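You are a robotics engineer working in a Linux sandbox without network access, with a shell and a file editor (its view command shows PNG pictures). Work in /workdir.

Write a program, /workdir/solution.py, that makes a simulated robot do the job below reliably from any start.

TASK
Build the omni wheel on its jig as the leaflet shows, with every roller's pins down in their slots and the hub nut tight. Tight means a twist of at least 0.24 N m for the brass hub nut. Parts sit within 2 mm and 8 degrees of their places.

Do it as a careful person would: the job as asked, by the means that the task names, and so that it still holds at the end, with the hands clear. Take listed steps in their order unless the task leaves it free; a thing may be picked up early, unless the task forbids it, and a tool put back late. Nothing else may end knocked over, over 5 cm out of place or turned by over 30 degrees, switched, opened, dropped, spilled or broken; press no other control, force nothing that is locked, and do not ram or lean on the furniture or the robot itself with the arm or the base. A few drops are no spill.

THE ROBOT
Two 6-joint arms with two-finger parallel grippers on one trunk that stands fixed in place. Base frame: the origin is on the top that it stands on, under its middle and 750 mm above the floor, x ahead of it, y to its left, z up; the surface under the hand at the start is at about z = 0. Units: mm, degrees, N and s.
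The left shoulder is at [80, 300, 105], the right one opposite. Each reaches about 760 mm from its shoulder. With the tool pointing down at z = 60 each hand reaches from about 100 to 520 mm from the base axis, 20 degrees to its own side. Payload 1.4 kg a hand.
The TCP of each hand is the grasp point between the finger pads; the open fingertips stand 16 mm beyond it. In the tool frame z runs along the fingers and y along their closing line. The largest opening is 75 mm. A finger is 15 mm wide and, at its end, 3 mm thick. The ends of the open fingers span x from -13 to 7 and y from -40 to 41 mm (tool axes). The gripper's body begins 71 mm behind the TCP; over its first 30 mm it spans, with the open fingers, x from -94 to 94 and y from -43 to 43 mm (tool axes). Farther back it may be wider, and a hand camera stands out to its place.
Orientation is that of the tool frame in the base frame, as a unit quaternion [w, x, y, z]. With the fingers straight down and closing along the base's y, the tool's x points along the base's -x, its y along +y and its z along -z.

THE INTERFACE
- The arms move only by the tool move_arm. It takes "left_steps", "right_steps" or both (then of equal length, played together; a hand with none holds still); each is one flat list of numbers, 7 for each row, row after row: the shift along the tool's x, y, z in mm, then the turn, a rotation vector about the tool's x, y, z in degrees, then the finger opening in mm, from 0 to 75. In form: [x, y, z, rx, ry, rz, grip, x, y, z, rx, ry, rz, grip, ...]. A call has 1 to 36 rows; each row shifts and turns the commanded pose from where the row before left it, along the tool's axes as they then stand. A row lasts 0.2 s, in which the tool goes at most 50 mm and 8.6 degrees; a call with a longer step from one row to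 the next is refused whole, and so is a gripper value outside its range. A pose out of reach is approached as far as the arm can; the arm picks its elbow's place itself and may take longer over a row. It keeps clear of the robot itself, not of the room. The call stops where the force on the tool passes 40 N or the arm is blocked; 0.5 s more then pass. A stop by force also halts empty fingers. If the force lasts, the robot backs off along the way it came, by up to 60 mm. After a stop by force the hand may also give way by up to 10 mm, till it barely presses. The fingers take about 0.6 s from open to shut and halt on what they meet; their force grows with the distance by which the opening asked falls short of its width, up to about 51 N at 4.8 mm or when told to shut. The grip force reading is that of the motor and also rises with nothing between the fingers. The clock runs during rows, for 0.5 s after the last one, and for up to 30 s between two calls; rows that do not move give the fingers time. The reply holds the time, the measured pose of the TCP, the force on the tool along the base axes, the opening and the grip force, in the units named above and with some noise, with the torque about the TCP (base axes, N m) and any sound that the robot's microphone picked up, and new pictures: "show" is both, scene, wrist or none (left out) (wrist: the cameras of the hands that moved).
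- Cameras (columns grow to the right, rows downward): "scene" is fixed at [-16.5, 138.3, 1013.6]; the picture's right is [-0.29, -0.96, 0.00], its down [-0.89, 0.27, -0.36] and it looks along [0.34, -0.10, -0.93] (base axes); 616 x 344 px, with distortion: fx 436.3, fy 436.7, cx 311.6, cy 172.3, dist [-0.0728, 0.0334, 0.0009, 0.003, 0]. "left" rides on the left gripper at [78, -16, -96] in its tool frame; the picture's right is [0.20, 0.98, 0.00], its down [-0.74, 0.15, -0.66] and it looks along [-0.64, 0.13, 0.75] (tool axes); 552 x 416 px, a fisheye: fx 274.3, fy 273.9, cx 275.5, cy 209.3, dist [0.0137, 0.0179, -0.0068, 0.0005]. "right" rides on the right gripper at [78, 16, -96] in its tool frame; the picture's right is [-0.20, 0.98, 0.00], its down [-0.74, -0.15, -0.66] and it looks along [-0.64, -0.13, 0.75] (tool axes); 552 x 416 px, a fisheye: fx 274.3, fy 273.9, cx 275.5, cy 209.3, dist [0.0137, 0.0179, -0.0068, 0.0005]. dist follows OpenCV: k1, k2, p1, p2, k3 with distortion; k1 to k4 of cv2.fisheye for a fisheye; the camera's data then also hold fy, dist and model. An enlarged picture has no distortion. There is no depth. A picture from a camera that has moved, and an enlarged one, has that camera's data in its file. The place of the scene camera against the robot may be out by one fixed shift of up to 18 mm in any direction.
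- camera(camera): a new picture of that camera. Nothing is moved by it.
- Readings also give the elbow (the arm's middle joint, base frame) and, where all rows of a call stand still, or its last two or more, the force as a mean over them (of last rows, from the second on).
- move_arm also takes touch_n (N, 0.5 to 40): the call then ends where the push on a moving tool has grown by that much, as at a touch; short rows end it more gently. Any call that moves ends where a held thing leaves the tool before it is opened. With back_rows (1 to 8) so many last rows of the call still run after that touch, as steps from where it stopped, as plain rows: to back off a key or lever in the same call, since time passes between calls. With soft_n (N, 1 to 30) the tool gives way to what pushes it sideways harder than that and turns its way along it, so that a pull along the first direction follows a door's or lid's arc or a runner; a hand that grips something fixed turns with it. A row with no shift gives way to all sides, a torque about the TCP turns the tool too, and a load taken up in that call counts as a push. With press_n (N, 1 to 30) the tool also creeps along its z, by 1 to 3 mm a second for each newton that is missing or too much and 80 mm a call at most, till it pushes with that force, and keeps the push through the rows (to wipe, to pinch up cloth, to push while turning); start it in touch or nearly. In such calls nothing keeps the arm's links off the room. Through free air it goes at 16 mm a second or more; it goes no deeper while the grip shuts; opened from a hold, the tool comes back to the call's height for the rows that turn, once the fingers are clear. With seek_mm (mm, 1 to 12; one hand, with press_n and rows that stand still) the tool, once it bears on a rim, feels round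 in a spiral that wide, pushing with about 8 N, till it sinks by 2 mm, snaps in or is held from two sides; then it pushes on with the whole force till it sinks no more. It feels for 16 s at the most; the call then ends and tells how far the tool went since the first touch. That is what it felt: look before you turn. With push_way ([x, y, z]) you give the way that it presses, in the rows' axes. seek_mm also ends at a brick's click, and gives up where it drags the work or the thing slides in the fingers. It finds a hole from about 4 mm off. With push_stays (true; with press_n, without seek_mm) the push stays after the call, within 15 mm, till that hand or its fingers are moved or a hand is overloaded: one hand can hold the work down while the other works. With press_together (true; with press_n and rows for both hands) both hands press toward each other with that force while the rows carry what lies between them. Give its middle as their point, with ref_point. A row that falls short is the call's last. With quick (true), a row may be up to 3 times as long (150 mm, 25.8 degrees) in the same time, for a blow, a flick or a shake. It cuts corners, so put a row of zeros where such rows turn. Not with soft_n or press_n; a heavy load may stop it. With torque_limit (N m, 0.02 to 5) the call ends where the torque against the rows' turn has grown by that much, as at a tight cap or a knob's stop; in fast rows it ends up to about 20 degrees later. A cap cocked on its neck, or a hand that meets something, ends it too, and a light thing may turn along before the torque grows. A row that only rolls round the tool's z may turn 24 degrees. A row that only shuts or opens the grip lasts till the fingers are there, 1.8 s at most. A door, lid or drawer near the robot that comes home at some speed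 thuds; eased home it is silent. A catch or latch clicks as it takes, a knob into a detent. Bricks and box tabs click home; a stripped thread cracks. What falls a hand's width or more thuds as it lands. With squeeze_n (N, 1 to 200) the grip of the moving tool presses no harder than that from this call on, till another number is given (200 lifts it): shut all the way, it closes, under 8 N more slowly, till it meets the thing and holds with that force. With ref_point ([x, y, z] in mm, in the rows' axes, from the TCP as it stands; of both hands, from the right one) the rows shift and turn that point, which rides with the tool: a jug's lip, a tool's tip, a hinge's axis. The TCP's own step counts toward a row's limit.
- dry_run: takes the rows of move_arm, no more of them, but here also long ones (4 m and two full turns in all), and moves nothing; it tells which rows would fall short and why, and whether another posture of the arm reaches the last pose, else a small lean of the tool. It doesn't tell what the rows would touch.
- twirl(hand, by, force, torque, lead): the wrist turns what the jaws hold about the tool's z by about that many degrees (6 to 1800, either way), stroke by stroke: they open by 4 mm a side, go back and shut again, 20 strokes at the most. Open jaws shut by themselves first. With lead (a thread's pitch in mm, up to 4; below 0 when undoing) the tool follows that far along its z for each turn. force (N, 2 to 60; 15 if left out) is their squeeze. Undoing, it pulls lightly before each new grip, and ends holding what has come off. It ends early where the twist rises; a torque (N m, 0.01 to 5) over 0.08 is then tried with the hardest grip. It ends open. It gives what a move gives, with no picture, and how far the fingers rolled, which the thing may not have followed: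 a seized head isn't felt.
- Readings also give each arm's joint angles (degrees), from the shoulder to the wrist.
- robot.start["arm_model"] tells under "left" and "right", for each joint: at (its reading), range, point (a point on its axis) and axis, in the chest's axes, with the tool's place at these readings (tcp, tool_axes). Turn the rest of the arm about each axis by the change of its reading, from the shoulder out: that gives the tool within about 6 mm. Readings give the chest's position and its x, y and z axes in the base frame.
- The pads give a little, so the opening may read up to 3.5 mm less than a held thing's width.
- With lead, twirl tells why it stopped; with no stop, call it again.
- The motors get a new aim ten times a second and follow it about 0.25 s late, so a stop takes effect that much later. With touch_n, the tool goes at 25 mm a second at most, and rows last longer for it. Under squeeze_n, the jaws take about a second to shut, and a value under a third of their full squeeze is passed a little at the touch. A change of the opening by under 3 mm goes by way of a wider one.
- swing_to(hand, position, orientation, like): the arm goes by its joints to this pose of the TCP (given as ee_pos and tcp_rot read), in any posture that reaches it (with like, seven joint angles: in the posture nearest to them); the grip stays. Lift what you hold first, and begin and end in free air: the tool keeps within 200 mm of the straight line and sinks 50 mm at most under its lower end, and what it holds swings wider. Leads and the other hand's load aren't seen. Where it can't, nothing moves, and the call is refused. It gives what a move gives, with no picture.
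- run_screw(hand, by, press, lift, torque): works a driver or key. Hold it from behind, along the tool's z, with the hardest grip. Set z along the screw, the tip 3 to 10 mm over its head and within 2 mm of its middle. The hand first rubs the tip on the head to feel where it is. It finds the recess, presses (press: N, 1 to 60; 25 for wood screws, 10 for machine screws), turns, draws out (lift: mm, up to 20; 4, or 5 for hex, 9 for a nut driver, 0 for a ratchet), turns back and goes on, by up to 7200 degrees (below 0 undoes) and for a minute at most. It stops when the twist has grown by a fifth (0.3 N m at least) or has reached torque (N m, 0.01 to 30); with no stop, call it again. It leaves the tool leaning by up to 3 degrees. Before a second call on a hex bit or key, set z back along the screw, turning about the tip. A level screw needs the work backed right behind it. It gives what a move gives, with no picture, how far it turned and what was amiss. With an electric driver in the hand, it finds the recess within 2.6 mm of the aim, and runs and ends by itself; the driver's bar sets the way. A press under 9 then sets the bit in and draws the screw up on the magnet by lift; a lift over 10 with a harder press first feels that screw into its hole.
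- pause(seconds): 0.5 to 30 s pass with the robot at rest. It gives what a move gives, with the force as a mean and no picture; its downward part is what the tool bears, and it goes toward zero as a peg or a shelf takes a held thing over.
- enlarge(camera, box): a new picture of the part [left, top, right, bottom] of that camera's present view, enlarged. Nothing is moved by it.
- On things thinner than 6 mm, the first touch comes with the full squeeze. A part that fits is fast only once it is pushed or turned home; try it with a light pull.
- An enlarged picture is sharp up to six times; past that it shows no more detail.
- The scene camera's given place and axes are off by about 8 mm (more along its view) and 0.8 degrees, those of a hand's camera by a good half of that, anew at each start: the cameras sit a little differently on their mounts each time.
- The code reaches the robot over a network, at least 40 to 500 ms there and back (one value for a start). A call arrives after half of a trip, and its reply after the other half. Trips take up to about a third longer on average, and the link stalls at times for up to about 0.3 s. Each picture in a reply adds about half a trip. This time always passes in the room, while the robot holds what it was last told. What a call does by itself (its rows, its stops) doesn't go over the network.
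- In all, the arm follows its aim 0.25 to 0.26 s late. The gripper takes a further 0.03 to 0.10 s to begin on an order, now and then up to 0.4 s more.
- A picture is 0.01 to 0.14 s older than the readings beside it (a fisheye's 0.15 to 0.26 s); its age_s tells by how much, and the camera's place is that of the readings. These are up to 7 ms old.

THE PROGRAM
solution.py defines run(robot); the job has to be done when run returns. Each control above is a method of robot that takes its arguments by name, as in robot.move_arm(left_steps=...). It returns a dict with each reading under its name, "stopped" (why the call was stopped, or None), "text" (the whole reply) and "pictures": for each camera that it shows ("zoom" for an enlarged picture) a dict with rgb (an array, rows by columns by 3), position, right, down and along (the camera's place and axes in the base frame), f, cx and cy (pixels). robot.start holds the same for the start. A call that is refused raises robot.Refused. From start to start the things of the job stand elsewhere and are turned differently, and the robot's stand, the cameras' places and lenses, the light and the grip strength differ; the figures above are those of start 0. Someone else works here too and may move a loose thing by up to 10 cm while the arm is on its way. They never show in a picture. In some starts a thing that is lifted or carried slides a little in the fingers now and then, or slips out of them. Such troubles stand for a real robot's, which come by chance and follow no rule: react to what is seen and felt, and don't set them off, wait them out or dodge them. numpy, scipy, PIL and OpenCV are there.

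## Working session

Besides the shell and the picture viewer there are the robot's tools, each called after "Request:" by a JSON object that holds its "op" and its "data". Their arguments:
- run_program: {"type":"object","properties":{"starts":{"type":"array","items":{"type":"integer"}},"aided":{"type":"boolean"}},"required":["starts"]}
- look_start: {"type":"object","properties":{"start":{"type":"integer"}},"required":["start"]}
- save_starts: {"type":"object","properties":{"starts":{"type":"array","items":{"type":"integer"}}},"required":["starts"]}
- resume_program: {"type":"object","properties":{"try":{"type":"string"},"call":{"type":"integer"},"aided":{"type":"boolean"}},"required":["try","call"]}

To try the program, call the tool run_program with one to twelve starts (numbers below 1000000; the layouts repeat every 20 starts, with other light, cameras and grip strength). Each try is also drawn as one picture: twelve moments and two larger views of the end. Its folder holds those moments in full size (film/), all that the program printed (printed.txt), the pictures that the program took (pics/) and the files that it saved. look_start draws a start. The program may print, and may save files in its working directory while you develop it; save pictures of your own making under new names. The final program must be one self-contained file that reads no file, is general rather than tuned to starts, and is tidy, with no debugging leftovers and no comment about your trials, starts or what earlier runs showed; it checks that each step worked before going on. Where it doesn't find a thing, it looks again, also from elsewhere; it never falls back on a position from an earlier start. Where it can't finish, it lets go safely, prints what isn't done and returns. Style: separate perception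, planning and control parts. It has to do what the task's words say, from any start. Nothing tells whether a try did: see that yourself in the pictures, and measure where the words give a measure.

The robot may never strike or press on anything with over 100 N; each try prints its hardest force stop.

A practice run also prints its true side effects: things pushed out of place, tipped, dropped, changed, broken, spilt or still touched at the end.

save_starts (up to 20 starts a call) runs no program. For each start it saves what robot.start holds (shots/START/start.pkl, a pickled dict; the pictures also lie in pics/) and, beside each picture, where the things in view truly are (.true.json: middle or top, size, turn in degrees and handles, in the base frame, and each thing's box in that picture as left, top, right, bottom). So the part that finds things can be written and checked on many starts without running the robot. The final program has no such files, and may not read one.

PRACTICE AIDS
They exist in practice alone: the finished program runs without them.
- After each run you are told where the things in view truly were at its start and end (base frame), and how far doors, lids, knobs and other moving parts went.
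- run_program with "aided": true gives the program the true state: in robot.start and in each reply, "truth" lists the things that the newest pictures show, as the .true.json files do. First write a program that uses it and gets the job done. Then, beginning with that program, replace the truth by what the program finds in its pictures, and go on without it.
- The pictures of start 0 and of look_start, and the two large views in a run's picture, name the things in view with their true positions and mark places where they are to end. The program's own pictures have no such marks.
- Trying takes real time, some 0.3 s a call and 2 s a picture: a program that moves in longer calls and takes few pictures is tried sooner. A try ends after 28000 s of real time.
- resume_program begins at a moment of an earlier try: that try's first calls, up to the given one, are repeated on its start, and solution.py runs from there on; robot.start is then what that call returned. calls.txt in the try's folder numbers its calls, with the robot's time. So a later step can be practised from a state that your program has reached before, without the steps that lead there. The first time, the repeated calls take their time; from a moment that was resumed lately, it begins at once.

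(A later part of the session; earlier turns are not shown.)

```bash
cd /workdir && cat src/c_view.py src/d_find.py src/d_spot.py src/h_eye.py
```

```text
# =============================================================================
# Perception: pictures, and fitting a drawing to them
# =============================================================================


class View:
    """One picture with its camera's data."""

    def __init__(self, picture):
        self.rgb = np.ascontiguousarray(picture["rgb"], np.uint8)
        self.size = np.array(self.rgb.shape[1::-1])
        self.f = np.array([picture["f"], picture.get("fy", picture["f"])], float)
        self.centre = np.array([picture["cx"], picture["cy"]], float)
        self.fisheye = picture["dist"] if picture.get("model") == "fisheye" else None
        axes = np.array([picture["right"], picture["down"], picture["along"]], float).T
        self.read = pose(picture["position"], Rotation.from_matrix(axes).as_matrix())
        self.pose = self.read  # the arm puts in what it knows better
        self.tone = cv2.GaussianBlur(16 * np.sqrt(self.rgb.astype(np.float32) + 6), (0, 0), 0.6)
        red, green, _ = np.moveaxis(cv2.GaussianBlur(np.float32(self.rgb), (0, 0), 0.6), -1, 0)
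        self.redness = np.dstack([red - green] * 2)
        self.hidden = np.zeros(self.rgb.shape[:2], np.uint8)
        self.wheel = None  # its drawing and pose, where it may hide a part of a roller

    def tone_for(self, shape):
        """A roller's edges are told from those of its shadow by their colour."""
        return self.redness if shape is ROLLER else self.tone

    def _bend(self, angle):
        return 1 + sum(k * angle ** (2 * i + 2) for i, k in enumerate(self.fisheye))

    def project(self, P):
        P = np.asarray(P, float)
        if self.fisheye is None:
            return P[..., :2] / np.maximum(P[..., 2:], 1.0) * self.f + self.centre
        angle = np.arctan2(norm(P[..., :2], axis=-1, keepdims=True), P[..., 2:])
        angle = np.minimum(angle, 1.6)
        return unit(P[..., :2]) * angle * self._bend(angle) * self.f + self.centre

    def ray(self, pixel):
        xy = (np.asarray(pixel, float) - self.centre) / self.f
        if self.fisheye is None:
            return unit(np.concatenate([xy, np.ones_like(xy[..., :1])], -1))
        angle = bent = norm(xy, axis=-1, keepdims=True)
        for _ in range(6):
            angle = bent / self._bend(angle)
        return np.concatenate([unit(xy) * np.sin(angle), np.cos(angle)], -1)

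    def shows(self, pixels, hidden=None):
        ij = np.clip(np.rint(pixels), 0, self.size - 1).astype(int)
        inside = ((pixels > 2) & (pixels < self.size - 3)).all(-1)
        mask = self.hidden if hidden is None else self.hidden | hidden
        return inside & (mask[ij[..., 1], ij[..., 0]] == 0)

    def silhouette(self, shape, T, grow=0):
        """The mask of a part at pose T in the camera's frame, grown by so many pixels."""
        mask = np.zeros_like(self.hidden)
        for outline, z0, z1 in shape.prisms:
            ends = [self.project(apply(T, np.c_[outline, np.full(len(outline), z)]))
                    for z in (z0, z1)]
            low, high = np.int32(np.clip(ends, -5000, 5000))
            walls = np.stack([low, np.roll(low, 1, 0), np.roll(high, 1, 0), high], 1)
            for face in (low, high, *walls):
                cv2.fillPoly(mask, [np.ascontiguousarray(face)], 1)
        return grown(mask, grow)


def grown(mask, pixels):
    size = 2 * int(pixels) + 1
    return cv2.dilate(np.uint8(mask), cv2.getStructuringElement(cv2.MORPH_ELLIPSE, (size, size)))


def sample(image, pixels):
    xy = np.float32(pixels)
    return cv2.remap(image, xy[..., 0], xy[..., 1], cv2.INTER_LINEAR,
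                     borderMode=cv2.BORDER_REPLICATE)


def drawn_edges(view, shape, T, hidden=None):
    """The part's edge points in sight, their pixels and their normals in the picture."""
    P, D, outline = shape.visible(inv(T)[:3, 3])
    pixels = view.project(apply(T, P))
    along = unit(view.project(apply(T, P + 0.1 * D)) - pixels)
    keep = np.flatnonzero(view.shows(pixels, hidden))
    if shape is ROLLER and view.wheel:
        wheel, into_wheel = view.wheel[0], inv(view.wheel[1])
        keep = keep[wheel.unhidden(apply(into_wheel @ T, P[keep]), into_wheel[:3, 3])]
    return P[keep], pixels[keep], (along[:, ::-1] * [1, -1])[keep], outline[keep]


def edges_across(tone, pixels, normals, reach):
    """Along each normal: the offsets of the picture's edges, and how clear each is (0 to 1)."""
    s = np.arange(-reach - 1.5, reach + 1.6, 0.5)
    lines = pixels[:, None] + normals[:, None] * s[:, None]
    along = (normals[:, ::-1] * [1, -1])[:, None]
    profile = sum(sample(tone, lines + k * along) for k in (-2, -1, 0, 1, 2)) / 5
    slope = norm(profile[:, 4:] - profile[:, :-4], axis=2)
    a, b, c = slope[:, :-2], slope[:, 1:-1], slope[:, 2:]
    nearby = cv2.dilate(b, np.ones((1, 15), np.uint8))
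    peak = (b > a) & (b >= c) & (b > 3.5) & (b > 0.3 * nearby)
    offset = s[3:-3] + 0.25 * (c - a) / np.maximum(2 * b - a - c, 1e-6) * peak
    return offset, peak * b ** 2 / (b ** 2 + 12.0 ** 2)


class Fit:
    """A part's pose in a camera's frame, and the share of its edges that the picture bears out."""

    def __init__(self, T, support=0.0, score=0.0):
        self.T, self.support = T, support
        self.score = score  # the number of edge points found, each counted by how well it agrees


def best_of(fits):
    return max(fits, key=lambda fit: fit.score)


def fit_shape(view, shape, T, slack=3.0, hidden=None, tilt=5.0):
    """Pulls the drawing from pose T, up to about slack mm off, onto the picture's edges."""
    start = T
    reach = max(3.0, slack * view.f[0] / max(T[2, 3], 30.0))
    prior = np.diag([1 / (3 * slack) ** 2] * 3 + [1 / tilt ** 2] * 2 + [1 / 8.0 ** 2])
    reaches = [*np.geomspace(reach, 3.0, 1 + int(np.log(reach / 3) / 0.4)), 3.0, 2.0]
    for reach in reaches:
        P, pixels, normals, outline = drawn_edges(view, shape, T, hidden)
        if len(P) < 20:
            return Fit(T)
        offsets, clear = edges_across(view.tone_for(shape), pixels, normals, np.ceil(reach))
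        width, rows = reach / 2.5, np.arange(len(P))
        for _ in range(4):
            X = apply(T, P)
            now = view.project(X)
            gaps = offsets - ((now - pixels) * normals).sum(1)[:, None]
            scores = clear * np.exp(-0.5 * (gaps / width) ** 2)
            best = scores.argmax(1)
            gap, weight = gaps[rows, best], scores[rows, best] / (1.0 + 2 * width) ** 2
            pull = np.stack([((view.project(X + 0.01 * axis) - now) * normals).sum(1) * 100
                             for axis in T[:3, :3].T], 1)
            J = np.c_[pull, np.radians(np.cross(P, pull))]
            if not shape.period:
                J[:, 5] = 0
            back = inv(T) @ start
            step = np.linalg.solve((J.T * weight) @ J + prior,
                                   (J.T * weight) @ gap + prior @ np.r_[back[:3, 3], rotvec(back)])
            T = T @ pose(step[:3], rot(step[3:]))
    found = (abs(gap) < np.clip(0.35 * view.f[0] / T[2, 3], 1.0, 1.5)) & (clear[rows, best] > 0)
    return Fit(T, found[outline].mean() if outline.any() else 0.0, found @ np.exp(-gap ** 2))


def edge_responses(tone, spread):
    """For eight directions: how clear an edge of that direction lies near each pixel."""
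    tone = cv2.GaussianBlur(tone, (0, 0), 0.7)
    gx, gy = (cv2.Sobel(tone, cv2.CV_32F, *d, scale=0.25) for d in ((1, 0), (0, 1)))
    xx, xy, yy = (gx * gx).sum(2), (gx * gy).sum(2), (gy * gy).sum(2)
    angle, clear = np.arctan2(2 * xy, xx - yy) / 2, (xx + yy) / (xx + yy + 10.0 ** 2)
    disc = cv2.getStructuringElement(cv2.MORPH_ELLIPSE, (2 * int(spread) + 1,) * 2)
    maps = np.array([cv2.GaussianBlur(cv2.dilate(clear * np.cos(angle - k * np.pi / 8) ** 12, disc),
                                      (0, 0), spread / 2) for k in range(8)])
    return maps - 0.6 * maps.mean(0)


def search_shape(view, shape, T, span, turns, hidden=None, step=2.5, keep=3):
    """Slides a part on the level round pose T, and turns it; the likeliest poses."""
    spread = max(1.0, 0.7 * step * view.f[0] / norm(T[:3, 3]))
    responses = edge_responses(view.tone_for(shape), spread)
    line = np.arange(-span, span + 0.1, step)
    shifts = np.array([(x, y, 0.0) for x in line for y in line if np.hypot(x, y) <= span + step])
    shifts = shifts @ view.pose[:3, :3]
    found = []
    for angle in turns:
        base = T @ spin(angle)
        P, D, outline = shape.visible(inv(base)[:3, 3])
        pick = np.flatnonzero(outline)[::max(1, outline.sum() // 130)]
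        X = apply(base, P[pick]) + shifts[:, None]
        pixels = view.project(X)
        along = view.project(X + D[pick] @ base[:3, :3].T) - pixels
        sector = np.rint(np.arctan2(along[..., 0], -along[..., 1]) * 8 / np.pi).astype(int) % 8
        ij = np.clip(np.rint(pixels), 0, view.size - 1).astype(int)
        seen = view.shows(pixels, hidden)
        score = (responses[sector, ij[..., 1], ij[..., 0]] * seen).sum(1)
        score /= np.maximum(seen.sum(1), 0.7 * len(pick))
        found += [(score[k], angle, shifts[k]) for k in np.argsort(-score)[:4]]
    chosen = []
    for score, angle, shift in sorted(found, key=lambda item: -item[0]):
        if all(norm(shift - s) > 2.5 * step or abs(wrap(angle - a, 60)) > 9 for a, s in chosen):
            chosen.append((angle, shift))
    return [pose(shift) @ T @ spin(angle) for angle, shift in chosen[:keep]]


# =============================================================================
# Perception: the robot's own fingers
# =============================================================================


def hand_mask(view, mount, width, margin):
    """What the gripper hides from its camera, with a margin in mm."""
    mask = np.zeros_like(view.hidden)
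    solids = [np.array([(x, y, z) for x in (-94, 17) for y in (-46, 46) for z in (-62, -90)])]
    for side in (-1, 1):
        levels = finger_levels(width, side)
        solids += [np.vstack(pair) for pair in zip(levels, levels[1:])]
    for corners in solids:
        pixels = np.clip(view.project(apply(inv(mount), corners)), -20000, 20000)
        cv2.fillConvexPoly(mask, cv2.convexHull(np.int32(pixels)), 1)
    return grown(mask, 1 + margin * view.f[0] / 120)


def apex_point(side, width):
    return np.array([APEX[0], side * (width / 2 + APEX[1]), APEX[2]])


def find_fingertip(view, mount, side, width):
    """The ray to a fingertip, which is dark before the table; None if it isn't clear."""
    middle = apex_point(side, width)
    back = unit(np.cross((middle - mount[:3, 3]) * [1, 0, 1], [0, 1, 0]))
    s = np.arange(-16, 16, 0.1)
    grid = middle + s[:, None, None] * back + s[None, :, None] * np.array([0.0, 1.0, 0.0])
    light = sample(view.rgb, view.project(apply(inv(mount), grid))).max(2)
    black, table = np.percentile(light, [2, 65])
    for share in (0.45, 0.32, 0.22, 0.14):
        dark = np.uint8(light < black + share * (table - black))
        _, labels, boxes, _ = cv2.connectedComponentsWithStats(dark)
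        for k, (_, top, _, height, _) in list(enumerate(boxes))[1:]:
            if top > 0 and top + height == len(s) and height > 40:
                near, farther = (np.flatnonzero(labels[top + row] == k) for row in (15, 40))
                if 30 <= len(near) <= 58 and 38 <= len(farther) <= 95:
                    return unit(apply(inv(mount), grid[top, near].mean(0)))
    return None


def fit_mount(mount, sightings):
    """The camera's pose on the tool from (side, width, ray) of fingertips, and the worst miss."""
    def moved(x):
        return pose(mount[:3, 3] + x[:3], rot(x[3:]) @ mount[:3, :3])

    def misses(x):
        tips = apply(inv(moved(x)), [apex_point(side, width) for side, width, _ in sightings])
        rays = np.array([ray for _, _, ray in sightings])
        return np.r_[(tips - rays * norm(tips, axis=1)[:, None]).ravel(), 0.2 * x[3:]]

    x = np.zeros(6)
    for _ in range(4):
        x -= np.linalg.lstsq(jacobian(misses, x), misses(x), rcond=None)[0]
    return moved(x), abs(misses(x)).max()



# =============================================================================
# Perception: finding loose parts
# =============================================================================


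def colour_cast(view):
    grey = np.median(view.rgb[view.rgb.min(2) > 45], axis=0)
    return grey / grey.mean()


def colours(rgb, cast):
    """Masks of what is red, brass and blue."""
    r, g, b = np.moveaxis(rgb / cast + 4, -1, 0)
    return {ROLLER: (r > 2.0 * g) & (r > 1.8 * b) & (r > 35),
            NUT: (g > 1.3 * b) & (r > 0.9 * g) & (r < 1.8 * g) & (g > 40),
            MIDDLE: (b > 2.1 * r) & (b > 40)}


def on_level(view, pixels, height):
    rays = view.ray(pixels) @ view.pose[:3, :3].T
    eye = view.pose[:3, 3]
    return eye + rays * ((height - eye[2]) / np.minimum(rays[..., 2:], -1e-3))


def from_above(view, image, height, cell, half):
    """The picture laid out on a level plane, what of it is in sight, and the plane's points."""
    line = np.arange(-half, half, cell)
    middle = on_level(view, view.centre, height)
    grid = middle + np.stack([*np.meshgrid(line, line), np.zeros((len(line),) * 2)], -1)
    pixels = view.project(apply(inv(view.pose), grid))
    lit = norm((pixels - view.centre) / view.f, axis=-1) < 1.08
    return sample(image, pixels), view.shows(pixels) & lit, grid


def spot_by_outline(view, shape, keep=3, cell=1.6, pad=45):
    top, shown, grid = from_above(view, view.tone, shape.face, cell, 280)
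    responses = np.pad(edge_responses(top, 1.5) * shown, ((0, 0), (pad, pad), (pad, pad)))
    P, D, _ = shape.visible(np.array([0.0, 0.0, 900.0]))
    pick = np.flatnonzero((abs(P[:, 2] + 2 - shape.face) < 3) & (abs(D[:, 2]) < 0.5))
    pick = pick[::1 + len(pick) // 140]
    n = len(top)
    best, angles = np.zeros((n, n), np.float32), np.zeros((n, n))
    for angle in np.arange(0, shape.period or 1, 4):
        R = rot([0, 0, angle])
        along = D[pick] @ R.T
        sectors = np.rint(np.arctan2(along[:, 0], -along[:, 1]) * 8 / np.pi).astype(int) % 8
        for scale in (0.93, 1.0, 1.07):
            offsets = np.rint(P[pick] @ R[:2].T * scale / cell).astype(int) + pad
            score = sum(responses[k, y:y + n, x:x + n] for k, (x, y) in zip(sectors, offsets))
            angles[score > best] = angle
            best = np.maximum(best, score)
    peaks = np.argwhere((best == cv2.dilate(best, np.ones((31, 31)))) & (best > 0.1 * len(pick)))
    peaks = sorted(map(tuple, peaks), key=lambda at: -best[at])[:keep]
    return [spin(angles[at], grid[at] - UP * (shape.face - 2)) for at in peaks]


def spot_by_colour(view, shape, height, known=()):
    """Rough poses of the rollers, or the nut, that the coloured patches would be at that height."""
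    rgb = view.rgb.copy()
    for T in known:
        rgb[view.silhouette(shape, inv(view.pose) @ T, view.f[0] / 80) > 0] = 0
    top, shown, grid = from_above(view, rgb, height, 1.0, 330)
    mask = cv2.morphologyEx(np.uint8(colours(top, view.cast)[shape] & shown), cv2.MORPH_OPEN, np.ones((4, 4)))
    count, labels, boxes, _ = cv2.connectedComponentsWithStats(mask)
    found = []
    for k in range(1, count):
        if (250 if shape is ROLLER else 450) < boxes[k, 4] < 2600:
            points = grid[labels == k]
            middle = points.mean(0)
            if shape is ROLLER:
                found.append(lying(middle, bearing(np.linalg.eigh(np.cov(points[:, :2].T))[1][:, 1])))
            else:
                found.append(pose(middle - UP * shape.top / 2))
    return sorted(found, key=lambda T: norm(T[:3, 3] - view.pose[:3, 3]))


def spot(view, shape):
    """Where in a wide picture that part may be, likeliest first."""
    if shape.face:
        return spot_by_outline(view, shape)
    return spot_by_colour(view, shape, 14 if shape is ROLLER else 9)


def right_colour(view, shape, T):
    """Tells the plates, whose outlines are alike, apart."""
    if shape not in (HUB, MIDDLE, COVER):
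        return True
    mask = view.silhouette(shape, T) > view.hidden
    around = (grown(mask, 8 * view.f[0] / T[2, 3]) > view.hidden) & ~mask
    blue = colours(view.rgb[mask], view.cast)[MIDDLE].mean() > 0.3
    bright = np.median(view.rgb[mask]) > 0.7 * np.median(view.rgb[around])
    return shape is (MIDDLE if blue else COVER if bright else HUB)


def polish(view, shape, T, hidden=None, tilt=5.0):
    """The final fit. The nut's many like edges can hold it a little off, so it is tried nearby too."""
    fit = fit_shape(view, shape, T, 1.3, hidden, tilt)
    for _ in range(2 if shape is NUT else 0):
        fit = best_of(fit_shape(view, shape, pose(depth * unit(T[:3, 3])) @ fit.T @ spin(turn), 1.0,
                                hidden, tilt) for depth in (-5, 0, 5) for turn in (-3.3, 0, 3.3))
    return fit


def locate(view, shape, near, span, turns=(0,), hidden=None, tilt=5.0):
    """Fits an upright part that is within span mm of the pose near in the room."""
    starts = search_shape(view, shape, inv(view.pose) @ near, span, turns, hidden)
    fit = best_of(fit_shape(view, shape, T, 4.0, hidden, tilt) for T in starts)
    return polish(view, shape, fit.T, hidden, tilt)


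# =============================================================================
# Perception: looking with a hand's camera
# =============================================================================

LEAST_SUPPORT = 0.6  # of a drawing's outline must show in an enlarged picture


class Sighting:
    """A part as a camera saw it; its pose in the room improves as the kinematics are learnt."""

    def __init__(self, arm, T):
        self.kin, self.q, self.T = arm.kin, arm.q, T

    @property
    def pose(self):
        return self.kin.camera(self.q) @ self.T


def extent(shape, T, margin):
    """Points round a part."""
    radius = ROLLER_RADIUS if shape is ROLLER else shape.radius
    top = min(shape.top, 22) if shape is HUB else shape.top
    return apply(T, [(x, y, z) for x, y in ring(radius + margin, 12)
                     for z in (shape.bottom - margin * (shape is ROLLER), top + margin * (shape is ROLLER))])


def tilt_of(shape, T):
    tilt = np.degrees(np.arccos(np.clip(T[2, 2], -1, 1)))
    return abs(90 - tilt) if shape is ROLLER else tilt


class Eye:
    """What one hand's camera knows of the wheel and of the part in the fingers."""

    def __init__(self, arm, wheel):
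        self.arm, self.wheel = arm, wheel
        self.wheel_seen = None
        self.practised = False  # whether the arm's errors have been learnt
        self.held = self.hold = None

    def screen(self, view):
        """What the held part hides."""
        if self.held is None:
            return None
        return view.silhouette(self.held, inv(self.arm.kin.mount) @ self.hold, 1 + view.f[0] / 150)

    def measure(self, shape, near, span, turns=(0,), view=None):
        """Fits a part, known to be within span mm of near, to an enlarged picture."""
        view = view or self.arm.enlarged(extent(shape, near, span + 3))
        tilt = 0.3 if self.practised and shape in (JIG, NUT) else 5.0
        fit = locate(view, shape, level(shape, near), span, turns if shape.period else (0,),
                     self.screen(view), tilt)
        dbg('  see', NAMES.get(shape, 'wheel'), fit.support, fit.score, (view.pose @ fit.T)[:3, 3], 'd', (view.pose @ fit.T - near)[:3, 3], 'tilt', tilt_of(shape, view.pose @ fit.T), 'yaw', bearing(lengthwise(shape, view.pose @ fit.T)))
        note('see', shape=NAMES.get(shape, 'wheel'), T=fit.T, near=near, arm=self.arm, eye=self)
        if fit.support < LEAST_SUPPORT or fit.score < 50 or not right_colour(view, shape, fit.T):
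            return None
        return Sighting(self.arm, fit.T)

    def learn(self, name, shape, seen, floor):
        if shape is not ROLLER and tilt_of(shape, seen.pose) < 9:
            self.arm.kin.learn(name, seen.q, seen.T, floor, shape not in (JIG, NUT))

    def candidates(self, shape):
        """Rough poses of what looks like that part in the whole of the present view."""
        view, found = self.arm.picture(), []
        for near in spot(view, shape):
            fit = locate(view, shape, near, 5, hidden=self.screen(view))
            if fit.support > 0.58 and right_colour(view, shape, fit.T):
                found.append(view.pose @ fit.T if shape.face else near)
        return found

    def see_held(self, view):
        """Finds how the part now sits in the fingers."""
        mount = self.arm.kin.mount
        last = inv(mount) @ self.hold
        fit = best_of(polish(view, self.held, T) for T in (last, fit_shape(view, self.held, last).T))
        if fit.support < 0.7:
            for slant in (0, -10, 10, -20, 20):
                near = self.arm.tool @ pose([0, 0, 10], rot([0, slant, 0])) @ pose([0, 0, -10]) @ self.hold
                fit = best_of([fit, locate(view, self.held, near, 10)])
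        dbg('  held', fit.support, fit.score, (mount @ fit.T)[:3, 3], (mount @ fit.T)[:3, 2] * 57.3, 'd', (mount @ fit.T - self.hold)[:3, 3], 'w', self.arm.width)
        note('held', shape=NAMES[self.held], T=fit.T, arm=self.arm, eye=self)
        if fit.support < 0.5:
            raise Trouble(f"{NAMES[self.held]} doesn't sit well in the fingers")
        self.hold = mount @ fit.T

    def wheel_view(self, span):
        near = self.wheel_seen.pose
        points = [extent(JIG, near, span), extent(JIG, raised(near, 42), 0)]
        if self.held is not None:
            points.append(extent(self.held, self.arm.tool @ self.hold, 2))
        view = self.arm.enlarged(np.vstack(points))
        view.wheel = self.wheel.shape, inv(view.pose) @ near
        return view

    def see_wheel(self, view, span, turns=(0,), learn=False):
        near = self.wheel_seen.pose
        seen = (self.measure(self.wheel.shape, near, span, turns, view)
                or self.measure(self.wheel.shape, near, 15, np.arange(-24, 25, 4), view))
        if seen is None:
            raise Trouble("the wheel isn't where it was")
        if not self.wheel.parts:
            seen.T = seen.T @ spin(bearing(near[:3, 0]) - bearing(seen.pose[:3, 0]))
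        if learn:
            self.learn("wheel", self.wheel.shape, seen, (0, 0))
        self.wheel_seen, self.wheel.place = seen, seen.pose

    def watch(self, span=3.0, turns=(0,), learn=False):
        """One picture of the wheel and of the held part."""
        self.feel_held()
        view = self.wheel_view(span)
        if self.held is not None:
            self.see_held(view)
        self.see_wheel(view, span, turns, learn)

    def feel_held(self):
        if self.held is not None and self.arm.width < GRIPS[self.held].width - 9:
            name, self.held = NAMES[self.held], None
            raise Trouble(f"{name} has left the fingers")

    def on_wheel(self, shape, seat):
        """Looks for a part that has been let go, in its seat or elsewhere on the wheel."""
        wheel, view = self.wheel_seen.pose, self.wheel_view(6)
        rises = np.linspace(0, ENTRIES[shape].gates[0], 4 if shape is MIDDLE else 2)
        guesses = [raised(wheel @ seat, rise) for rise in rises]
        if not shape.face:
            taken = [wheel @ roller_seat(*slot) for slot in self.wheel.rollers if shape is ROLLER]
            guesses += [T for rise in (0, 12)
                        for T in spot_by_colour(view, shape, seat[2, 3] + rise, taken)
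                        if norm((T - wheel)[:2, 3]) < RIM]
        for near in guesses:
            turns = (-4, 0, 4) if near is guesses[0] else np.arange(-30, 30, 5)
            seen = self.measure(shape, near, 5, turns, view)
            if seen and not shape.face:  # a plate leaves too little of the wheel to be seen
                view.hidden = view.hidden | view.silhouette(shape, seen.T, 1 + view.f[0] / 150)
                self.see_wheel(view, 4, (-3, 0, 3))
            if seen:
                return seen
        return None

    def peg_bearing(self):
        jig = level(JIG, self.wheel_seen.pose)
        view = self.arm.enlarged(extent(PEG, raised(jig, 8), 0))
        hidden = self.screen(view)
        starts = search_shape(view, PEG, inv(view.pose) @ jig, 3, np.arange(0, 60, 5), hidden, 0.5)
        fit = max((fit_shape(view, PEG, T, 0.7, hidden, 0.05) for T in starts), key=lambda f: f.support)
        fit = fit_shape(view, PEG, fit.T, 0.4, hidden, 0.05)
        dbg('peg', fit.support, fit.score, wrap(bearing((view.pose @ fit.T)[:3, 0]), 60))
        return bearing((view.pose @ fit.T)[:3, 0]) if fit.support > 0.5 and fit.score > 50 else None
```

```bash
cd /workdir && cat src/e_kin.py src/f_plan.py 
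```

```text
# =============================================================================
# Planning: an arm's kinematics, corrected by what its camera sees
# =============================================================================

JOINTS = [0, 1, 3, 4, 5, 6]  # the readings' third joint doesn't exist on this arm
BASE, SHOULDER, ELBOW, PITCH, SWAY, ROLL = range(6)
ELBOW_STRAIGHT = 14.0


class Chain:
    """The arm as its readings have it."""

    def __init__(self, model, chest):
        self.home = np.array(model["at"])[JOINTS]
        self.points = np.array(model["point"])[JOINTS] + chest
        self.axes = unit(np.array(model["axis"])[JOINTS])
        self.low, self.high = np.array(model["range"], float)[JOINTS].T
        self.low[ELBOW] = ELBOW_STRAIGHT + 3
        axes = Rotation.from_matrix(np.array(model["tool_axes"]).T).as_matrix()
        self.home_tool = pose(np.array(model["tcp"]) + chest, axes)
        self.foot = self.points[BASE] * [1, 1, 0]

    def links(self, q):
        """The tool's pose, and a point on each joint's axis and the axis."""
        T, points, axes = np.eye(4), [], []
        for point, axis, R in zip(self.points, self.axes, rot(self.axes * (q - self.home)[:, None])):
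            points.append(apply(T, point))
            axes.append(T[:3, :3] @ axis)
            T = T @ pose(point - R @ point, R)
        return T @ self.home_tool, np.array(points), np.array(axes)

    def tool(self, q):
        return self.links(q)[0]

    def rates(self, q):
        """The tool's shift and turn for a degree of each joint."""
        T, points, axes = self.links(q)
        return np.vstack([np.radians(np.cross(axes, T[:3, 3] - points)).T, axes.T])


class Kinematics:
    """The arm as it truly stands. A Kalman filter learns its errors from parts that lie still."""

    # Joint zeros (6), sag of the three lifting joints, the stand's tilt (2) and height,
    # and the shift (3) and turn (3) of the tool with its camera.
    SPREAD = [0.3, 1.5, 1.5, 3, 2, 2, 0.5, 0.5, 0.5, 0.7, 0.7, 3, 2, 2, 2, 0.4, 0.6, 0.4]

    def __init__(self, chain, mount):
        self.chain, self.mount = chain, mount
        self.state = np.zeros(len(self.SPREAD))
        self.cover = np.diag(np.square(self.SPREAD))
        self.marks = {}

    def tool(self, q, state=None):
        x = self.state if state is None else state
        T, points, axes = self.chain.links(q)
        levers = -np.cross(axes, apply(T, [-44, 0, -150]) - points)[:, 2] / 300
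        T = self.chain.tool(q + x[:6] + np.r_[0, x[6:9], 0, 0] * levers)
        stand = pose(self.chain.foot + x[11] * UP, rot([x[9], x[10], 0])) @ pose(-self.chain.foot)
        return stand @ T @ pose(x[12:15], rot(x[15:18]))

    def camera(self, q, state=None):
        return self.tool(q, state) @ self.mount

    def joints(self, goal, near=None):
        """The readings at which the tool truly has that pose; None if it is out of reach."""
        chain = self.chain
        if near is None:
            way, side = bearing(goal[:3, 3] - chain.foot), chain.axes[BASE, 2]
            near = [side * way, 30, 80, 65, 90, side * wrap(way - bearing(-goal[:3, 0]))]
        q = np.array(near, float)
        for _ in range(16):
            T = self.tool(q)
            miss = np.r_[goal[:3, 3] - T[:3, 3], rotvec(goal[:3, :3] @ T[:3, :3].T)]
            if abs(miss).max() < 0.02:
                return q
            step = np.linalg.lstsq(chain.rates(q + self.state[:6]), miss, rcond=None)[0]
            last, q = q, np.clip(q + step * min(1, 30 / abs(step).max()), chain.low, chain.high)
            if abs(q - last).max() < 1e-3:
                break
        return None

    def lifted(self, q, height, point=(0, 0, 12)):
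        """The joints with that point of the tool raised by the shoulder alone."""
        q = np.array(q, float)
        goal = apply(self.tool(q), point)[2] + height
        for _ in range(4):
            q[SHOULDER] += (goal - apply(self.tool(q), point)[2]) / self.chain.rates(q)[2, SHOULDER]
        return q

    def _new_mark(self, name, T, floor):
        if name not in self.marks:
            self.marks[name] = len(self.state)
            self.state, self.cover = np.pad(self.state, (0, 4)), np.pad(self.cover, (0, 4))
        mark = slice(self.marks[name], self.marks[name] + 4)
        self.state[mark] = [T[0, 3], T[1, 3], np.mean(floor), bearing(T[:3, 0])]
        self.cover[mark, :] = self.cover[:, mark] = 0
        self.cover[mark, mark] = np.diag(np.square([100, 100, 0.2 + np.ptp(floor) / 2, 30]))

    def learn(self, name, q, seen, floor, spoked):
        """Takes in a level part, seen at that pose in the camera; floor bounds its foot's height."""
        noise = np.diag(np.square([0.5, 0.5, 0.5, 0.15, 0.15, 0.15] if spoked else
                                  [0.6, 0.6, 0.7, 0.6, 0.6, 1e4]))

        def misses(x):
            T, mark = self.camera(q, x) @ seen, x[self.marks[name]:]
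            turn = wrap(bearing(T[:3, 0]) - mark[3], 60)
            return np.r_[T[:3, 3] - mark[:3], np.degrees(T[:2, 2]), turn]

        for anew in (name not in self.marks, True):  # a part that doesn't agree has been moved
            if anew:
                self._new_mark(name, self.camera(q) @ seen, floor)
            x = self.state
            for _ in range(2):
                H = jacobian(misses, x)
                miss, S = misses(x) + H @ (self.state - x), H @ self.cover @ H.T + noise
                gain = self.cover @ H.T @ inv(S)
                x = self.state - gain @ miss
            if miss @ inv(S) @ miss < 30:
                self.state, self.cover = x, self.cover - gain @ S @ gain.T
                return



# =============================================================================
# Planning: grasps and ways
# =============================================================================

TRAVEL = 135.0  # height of the TCP between places
FRONT = 425.0  # on its way the TCP stays this side of the leaflet, which leans at the back
LEAFLET = 470.0  # what seems to lie farther ahead may be a picture on it
BESIDE_LEAFLET = 505.0  # what lies farther ahead is reached past the leaflet's edge
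HAND = np.array([(x, side * y, z) for side in (-1, 1) for x, y, z in
                 [(-94, 50, -71), (17, 46, -62), (92, 30, -88), (-100, 45, -120), (-100, 45, -200)]])


class Grip:
    """How a part is held: its width, the opening before, the squeeze and the fingertips' level."""

    def __init__(self, width, opening, squeeze, tips):
        self.width, self.opening, self.squeeze, self.tips = width, opening, squeeze, tips


GRIPS = {HUB: Grip(20, 52, 40, 24), MIDDLE: Grip(2 * BOSS, 66, 40, 16), COVER: Grip(2 * BOSS, 68, 30, 6.5),
         NUT: Grip(35, 52, 25, 3), ROLLER: Grip(2 * ROLLER_RADIUS, 44, 24, -4.0)}
LEANS = np.arange(-24, 25, 8)  # of the tool, round a roller that lies on the bench
SLANTS = (0, 7, -7, 14, -14, 21, -21)  # of a roller between the fingers
STROKE_STEP = 6.0  # degrees that the nut is turned in one row
NUT_TURN = 360 * (STUD_TOP - NUT_SEAT) / 1.5  # degrees from the top of the stud to the cover
PAD, TIP = -1.5, 15.0  # the middle of a fingertip, along the tool's x and z


def hold_of(shape, slant=0.0):
    """A part's pose in the tool; slant turns it about the closing line."""
    tips = GRIPS[shape].tips
    if shape is ROLLER:
        crown = [PAD + 0.17 * slant, 0, TIP + tips + 0.04 * abs(slant)]
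        return pose(crown, rot([0, slant, 0]) @ DOWN) @ lying([0, 0, 0], 0)
    corner = 6.5 * np.sin(np.radians(abs(slant)))
    return (pose([PAD, 0, TIP], rot([0, slant, 0]) @ DOWN)
            @ spin(30, [-0.1 * slant, 0, -tips - corner / 2]))


def matched(shape, T, goal):
    """Of the poses that look the same as goal, the nearest to T."""
    axis = goal[:3, 2] * (1 if goal[:3, 2] @ T[:3, 2] > 0 else -1)
    R = rot(turn_between(T[:3, 2], axis)) @ T[:3, :3]
    if shape.period:
        R = R @ rot([0, 0, wrap(bearing(R.T @ goal[:3, 0]), shape.period)])
    return pose(goal[:3, 3], R)


def tool_for(shape, hold, goal, near):
    """The tool's pose, close to near, that has the held part at goal."""
    return matched(shape, near @ hold, goal) @ inv(hold)


def strain(kin, T):
    """How awkward a pose is: near the joints' ends, the leaflet, the bench or the arm's foot."""
    q = kin.joints(T)
    if q is None:
        return np.inf
    room = np.minimum(q - kin.chain.low, kin.chain.high - q) / [10, 10, 34, 10, 10, 18]
    body = apply(T, HAND)
    if T[0, 3] > BESIDE_LEAFLET and T[1, 3] > 200:
        overhang = 2 * abs(wrap(bearing(-T[:3, 0]) + 3))
    else:
        overhang = max(0, (body[:, 0] - 0.36 * body[:, 2])[body[:, 1] < 390].max(initial=0) - 450) / 3
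    return (60 * (np.maximum(1 - room, 0) ** 2).sum() + overhang + abs(q[ROLL]) / 40
            + max(0, 45 - body[:, 2].min()) / 2
            + max(0, 95 - norm((body - kin.chain.foot)[:, :2], axis=1).min()) / 1.5)


def easiest(kin, shape, hold, goal, leans=(0,), penalty=lambda T: 0):
    """The strain and the pose of the tool that best brings the part, held like that, to goal."""
    if shape is ROLLER:
        axis = goal[:3, 2]
        level = matched(shape, lying(goal[:3, 3], bearing(axis)), goal)
        ways = [(0.5 * abs(lean), level @ spin(lean) @ pose(R=rot([flip, 0, 0])))
                for lean in leans for flip in (0, 180)]
    else:
        start = goal if shape.period else goal @ spin(-3 - bearing(goal[:3, 0]))
        ways = [(0, start @ spin(angle)) for angle in np.arange(0, 360, shape.period or 20)]
    best = (np.inf, None)
    for cost, T in sorted(ways, key=lambda way: way[0]):
        T = T @ inv(hold)
        cost += penalty(T)
        if cost < best[0]:
            best = min(best, (cost + strain(kin, T), T), key=lambda way: way[0])
    return best


def finger_skin(width, margin):
    """Points all over the fingers' outer faces, that far out from them."""
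    points = []
    for side in (-1, 1):
        levels = finger_levels(width + 2 * margin, side)[:5, 1::2] + [[-margin, 0, 0], [margin, 0, 0]]
        for low, high in zip(levels, levels[1:]):
            points += [np.linspace(*row, 12) for row in np.linspace(low, high, 10)]
    return np.vstack(points)


SKINS = {0: finger_skin(20, 2.0), 6: finger_skin(20, 1.0), 25: finger_skin(19, 0.0)}  # by penalty
BARE_WHEELS = [draw_wheel([HUB], []), draw_wheel([HUB, MIDDLE], [])]


def plan_place(kin, shape, hold, wheel, seat):
    """The strain and the tool's pose for a seat, with the fingers clear of spokes and shaft."""
    gate, below = ENTRIES[shape].gates[0], BARE_WHEELS[int(seat[2, 3] > MIDDLE_SEAT)]
    wheel = raised(wheel, gate)

    def tightness(T):
        return next((cost for cost, skin in SKINS.items() if shape is not ROLLER
                     or not below.contains(apply(inv(wheel) @ T, skin)).any()), np.inf)

    if shape is not ROLLER and norm(hold[:2, 2]) > np.sin(np.radians(21)):
        return np.inf, None
    cost, tool = easiest(kin, shape, hold, wheel @ seat, np.arange(-21, 22, 3), tightness)
    return cost, None if tool is None else raised(tool, -gate)


def roller_strain(kin, wheel, seat):
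    return min(abs(slant) + plan_place(kin, ROLLER, hold_of(ROLLER, slant), wheel, seat)[0]
               for slant in SLANTS)


def round_axis(T, axis, angle):
    """The pose T turned clockwise about the upright through the point axis."""
    return spin(-angle, axis) @ pose(-axis) @ T


def can_turn(kin, q, least_elbow):
    return (q is not None and abs(q[ROLL]) < 108 and q[ELBOW] > least_elbow
            and q[PITCH] < kin.chain.high[PITCH] - 3)


def plan_stroke(kin, axis):
    """Joints for a long clockwise turn of the fingers round the nut on an upright stud."""
    nut = spin(bearing(axis - kin.chain.foot) + 30, axis + (NUT_SEAT + 3.5) * UP)
    runs = []
    for slant in (0, 6, 12, 18):
        runs.append((slant, []))
        for angle in np.arange(-102, 103, STROKE_STEP):
            q = kin.joints(round_axis(nut @ inv(hold_of(NUT, slant)), axis, angle))
            if can_turn(kin, q, 38):
                runs[-1][1].append(q)
            else:
                runs.append((slant, []))
    return max(runs, key=lambda run: len(run[1]) - run[0] / 2)[1]


def plan_turn(kin, q, axis, step):
    """Joints that turn the tool from q clockwise round an upright, bearing down a little."""
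    start, path = raised(kin.tool(q), -1.5), []
    for angle in np.arange(step, 205, step):
        q = kin.joints(round_axis(start, axis, angle), q)
        if not can_turn(kin, q, 30):
            break
        path.append(q)
    return path


def plan_grasp(kin, shape, where, wheel, seat):
    """The hold and the tool's pose for taking a part that lies at where; None if out of reach.
    The nut may be held so that it has to be set down nearer and taken anew."""
    def leaning(T):
        return 20 * abs(T[2, 1])

    best = (np.inf, None)
    for slant in SLANTS if shape is ROLLER else (0, 6, *range(12, 46, 3)):
        hold = hold_of(shape, slant)
        if abs(slant) < best[0]:
            cost, T = easiest(kin, shape, hold, where, LEANS, leaning)
            later = plan_place(kin, shape, hold, wheel, seat)[0]
            cost += abs(slant) + (min(later, 80) if shape is NUT else later)
            best = min(best, (cost, (hold, T)), key=lambda way: way[0])
    return best[1]


def overhead(kin, q):
    """The joints at the height for travel over those of q."""
    T = kin.tool(q)
    rise = max(0.0, TRAVEL - T[2, 3])
    aside = 0.12 * rise if T[0, 3] > BESIDE_LEAFLET and T[1, 3] > 200 else 0
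    for share in (1, 0.75, 0.5, 0.25):
        high = kin.joints(pose([0, aside, share * rise]) @ T, q)
        if high is not None and high[ELBOW] > 28 and high[PITCH] < kin.chain.high[PITCH] - 4:
            return kin.lifted(high, (1 - share) * rise)
    return kin.lifted(q, rise)


def straight(kin, start, end, pace):
    """Joints that take the TCP along a line, so many mm at a time."""
    a, b = kin.tool(start)[:3, 3], kin.tool(end)[:3, 3]
    path = []
    for share in np.linspace(0, 1, 2 + int(norm(b - a) / pace))[1:]:
        q = start + share * (end - start)
        path.append(shifted(kin, q, a + share * (b - a)))
    return path


def shifted(kin, q, position):
    """The joints near q with the TCP at that position, turned as little as it can be."""
    low, high = np.minimum(q, kin.chain.low + [5, 5, 11, 5, 5, 5]), np.maximum(q, kin.chain.high - 4)
    for _ in range(5):
        J = kin.chain.rates(q) * np.array([1, 1, 1, 1.5, 1.5, 1.5])[:, None]
        miss = np.r_[position - kin.tool(q)[:3, 3], 0, 0, 0]
        step = np.linalg.solve(J.T @ J + 0.05 * np.eye(6), J.T @ miss)
        J[:, ((q <= low) & (step < 0)) | ((q >= high) & (step > 0))] = 0
        q = np.clip(q + np.linalg.solve(J.T @ J + 0.05 * np.eye(6), J.T @ miss), low, high)
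    return q


def crossing(kin, start, end):
    """Joints for the way between two overhead poses, round the arm's foot."""
    path = []
    for q in np.linspace(start, end, 2 + int(np.max(abs(end - start) / [4.5, 6, 8, 7, 7, 7]))):
        x, y, z = kin.tool(q)[:3, 3]
        path.append(shifted(kin, q, np.array([min(x, FRONT), y, max(z, TRAVEL)])))
    if norm(kin.tool(start)[:3, 3] - kin.tool(end)[:3, 3]) < 60 and abs(end - start)[ROLL] < 20:
        return straight(kin, start, end, 20)
    return straight(kin, start, path[0], 25) + path + straight(kin, path[-1], end, 20)


class Entry:
    """How a part goes in: heights over its seat, and how well it has to be lined up."""

    def __init__(self, hover, gates, caught, tolerance):
        self.hover = hover  # clear of everything
        self.gates = gates  # where the fit begins along and across the part
        self.caught = caught  # below this the fit holds it
        self.tolerance = np.array(tolerance)  # along, across and turned


ENTRIES = {HUB: Entry(16, (9, 9), 6, (0.8, 0.8, 1.2)),
           MIDDLE: Entry(50, (33.5, 33.5), 30.5, (0.8, 0.8, 0.7)),
           COVER: Entry(29, (12, 12), 9, (0.8, 0.8, 0.7)),
           NUT: Entry(15, (9, 9), 8.5, (0.5, 0.5, 180)),
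           ROLLER: Entry(17, (10, 4), 1.5, (0.5, 0.9, 1.0))}


def lengthwise(shape, T):
    return T[:3, 2] if shape is ROLLER else T[:3, 0]


def entry_misses(kin, shape, hold, goal, q):
    """By how much the held part misses its gates when the shoulder lowers it from q."""
    along = heading(bearing(lengthwise(shape, goal)))
    height = (kin.tool(q) @ hold)[2, 3] - goal[2, 3]
    misses = []
    for gate, way in zip(ENTRIES[shape].gates, (along, np.cross(UP, along))):
        T = kin.tool(kin.lifted(q, gate - height, hold[:3, 3])) @ hold
        misses.append((T - goal)[:3, 3] @ way)
    turn = wrap(bearing(lengthwise(shape, T)) - bearing(along), 60)
    return np.r_[misses, turn * (shape is not NUT)]


def wrist_turns(kin, shape, hold, goal, q, beyond):
    """The turns of the wrist that slide a part which is hung up toward its fit, and beyond."""
    T = kin.tool(q) @ hold
    along = heading(bearing(lengthwise(shape, goal)))
    shift = (goal - T)[:3, 3] * [1, 1, 0]
    way = unit(shift)
    if shape is ROLLER:  # its barrel lies on a spoke, or else its pins do
        way = along if T[2, 3] - goal[2, 3] > 6.5 else np.cross(UP, along)
        way = way * np.sign(way @ shift)
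    turn = wrap(bearing(along) - bearing(lengthwise(shape, T)), 60) * (shape is not NUT)
    rates = kin.chain.rates(q)[[0, 1, 5], PITCH:]
    return np.linalg.solve(rates, np.r_[(shift + beyond * way)[:2], turn])
```

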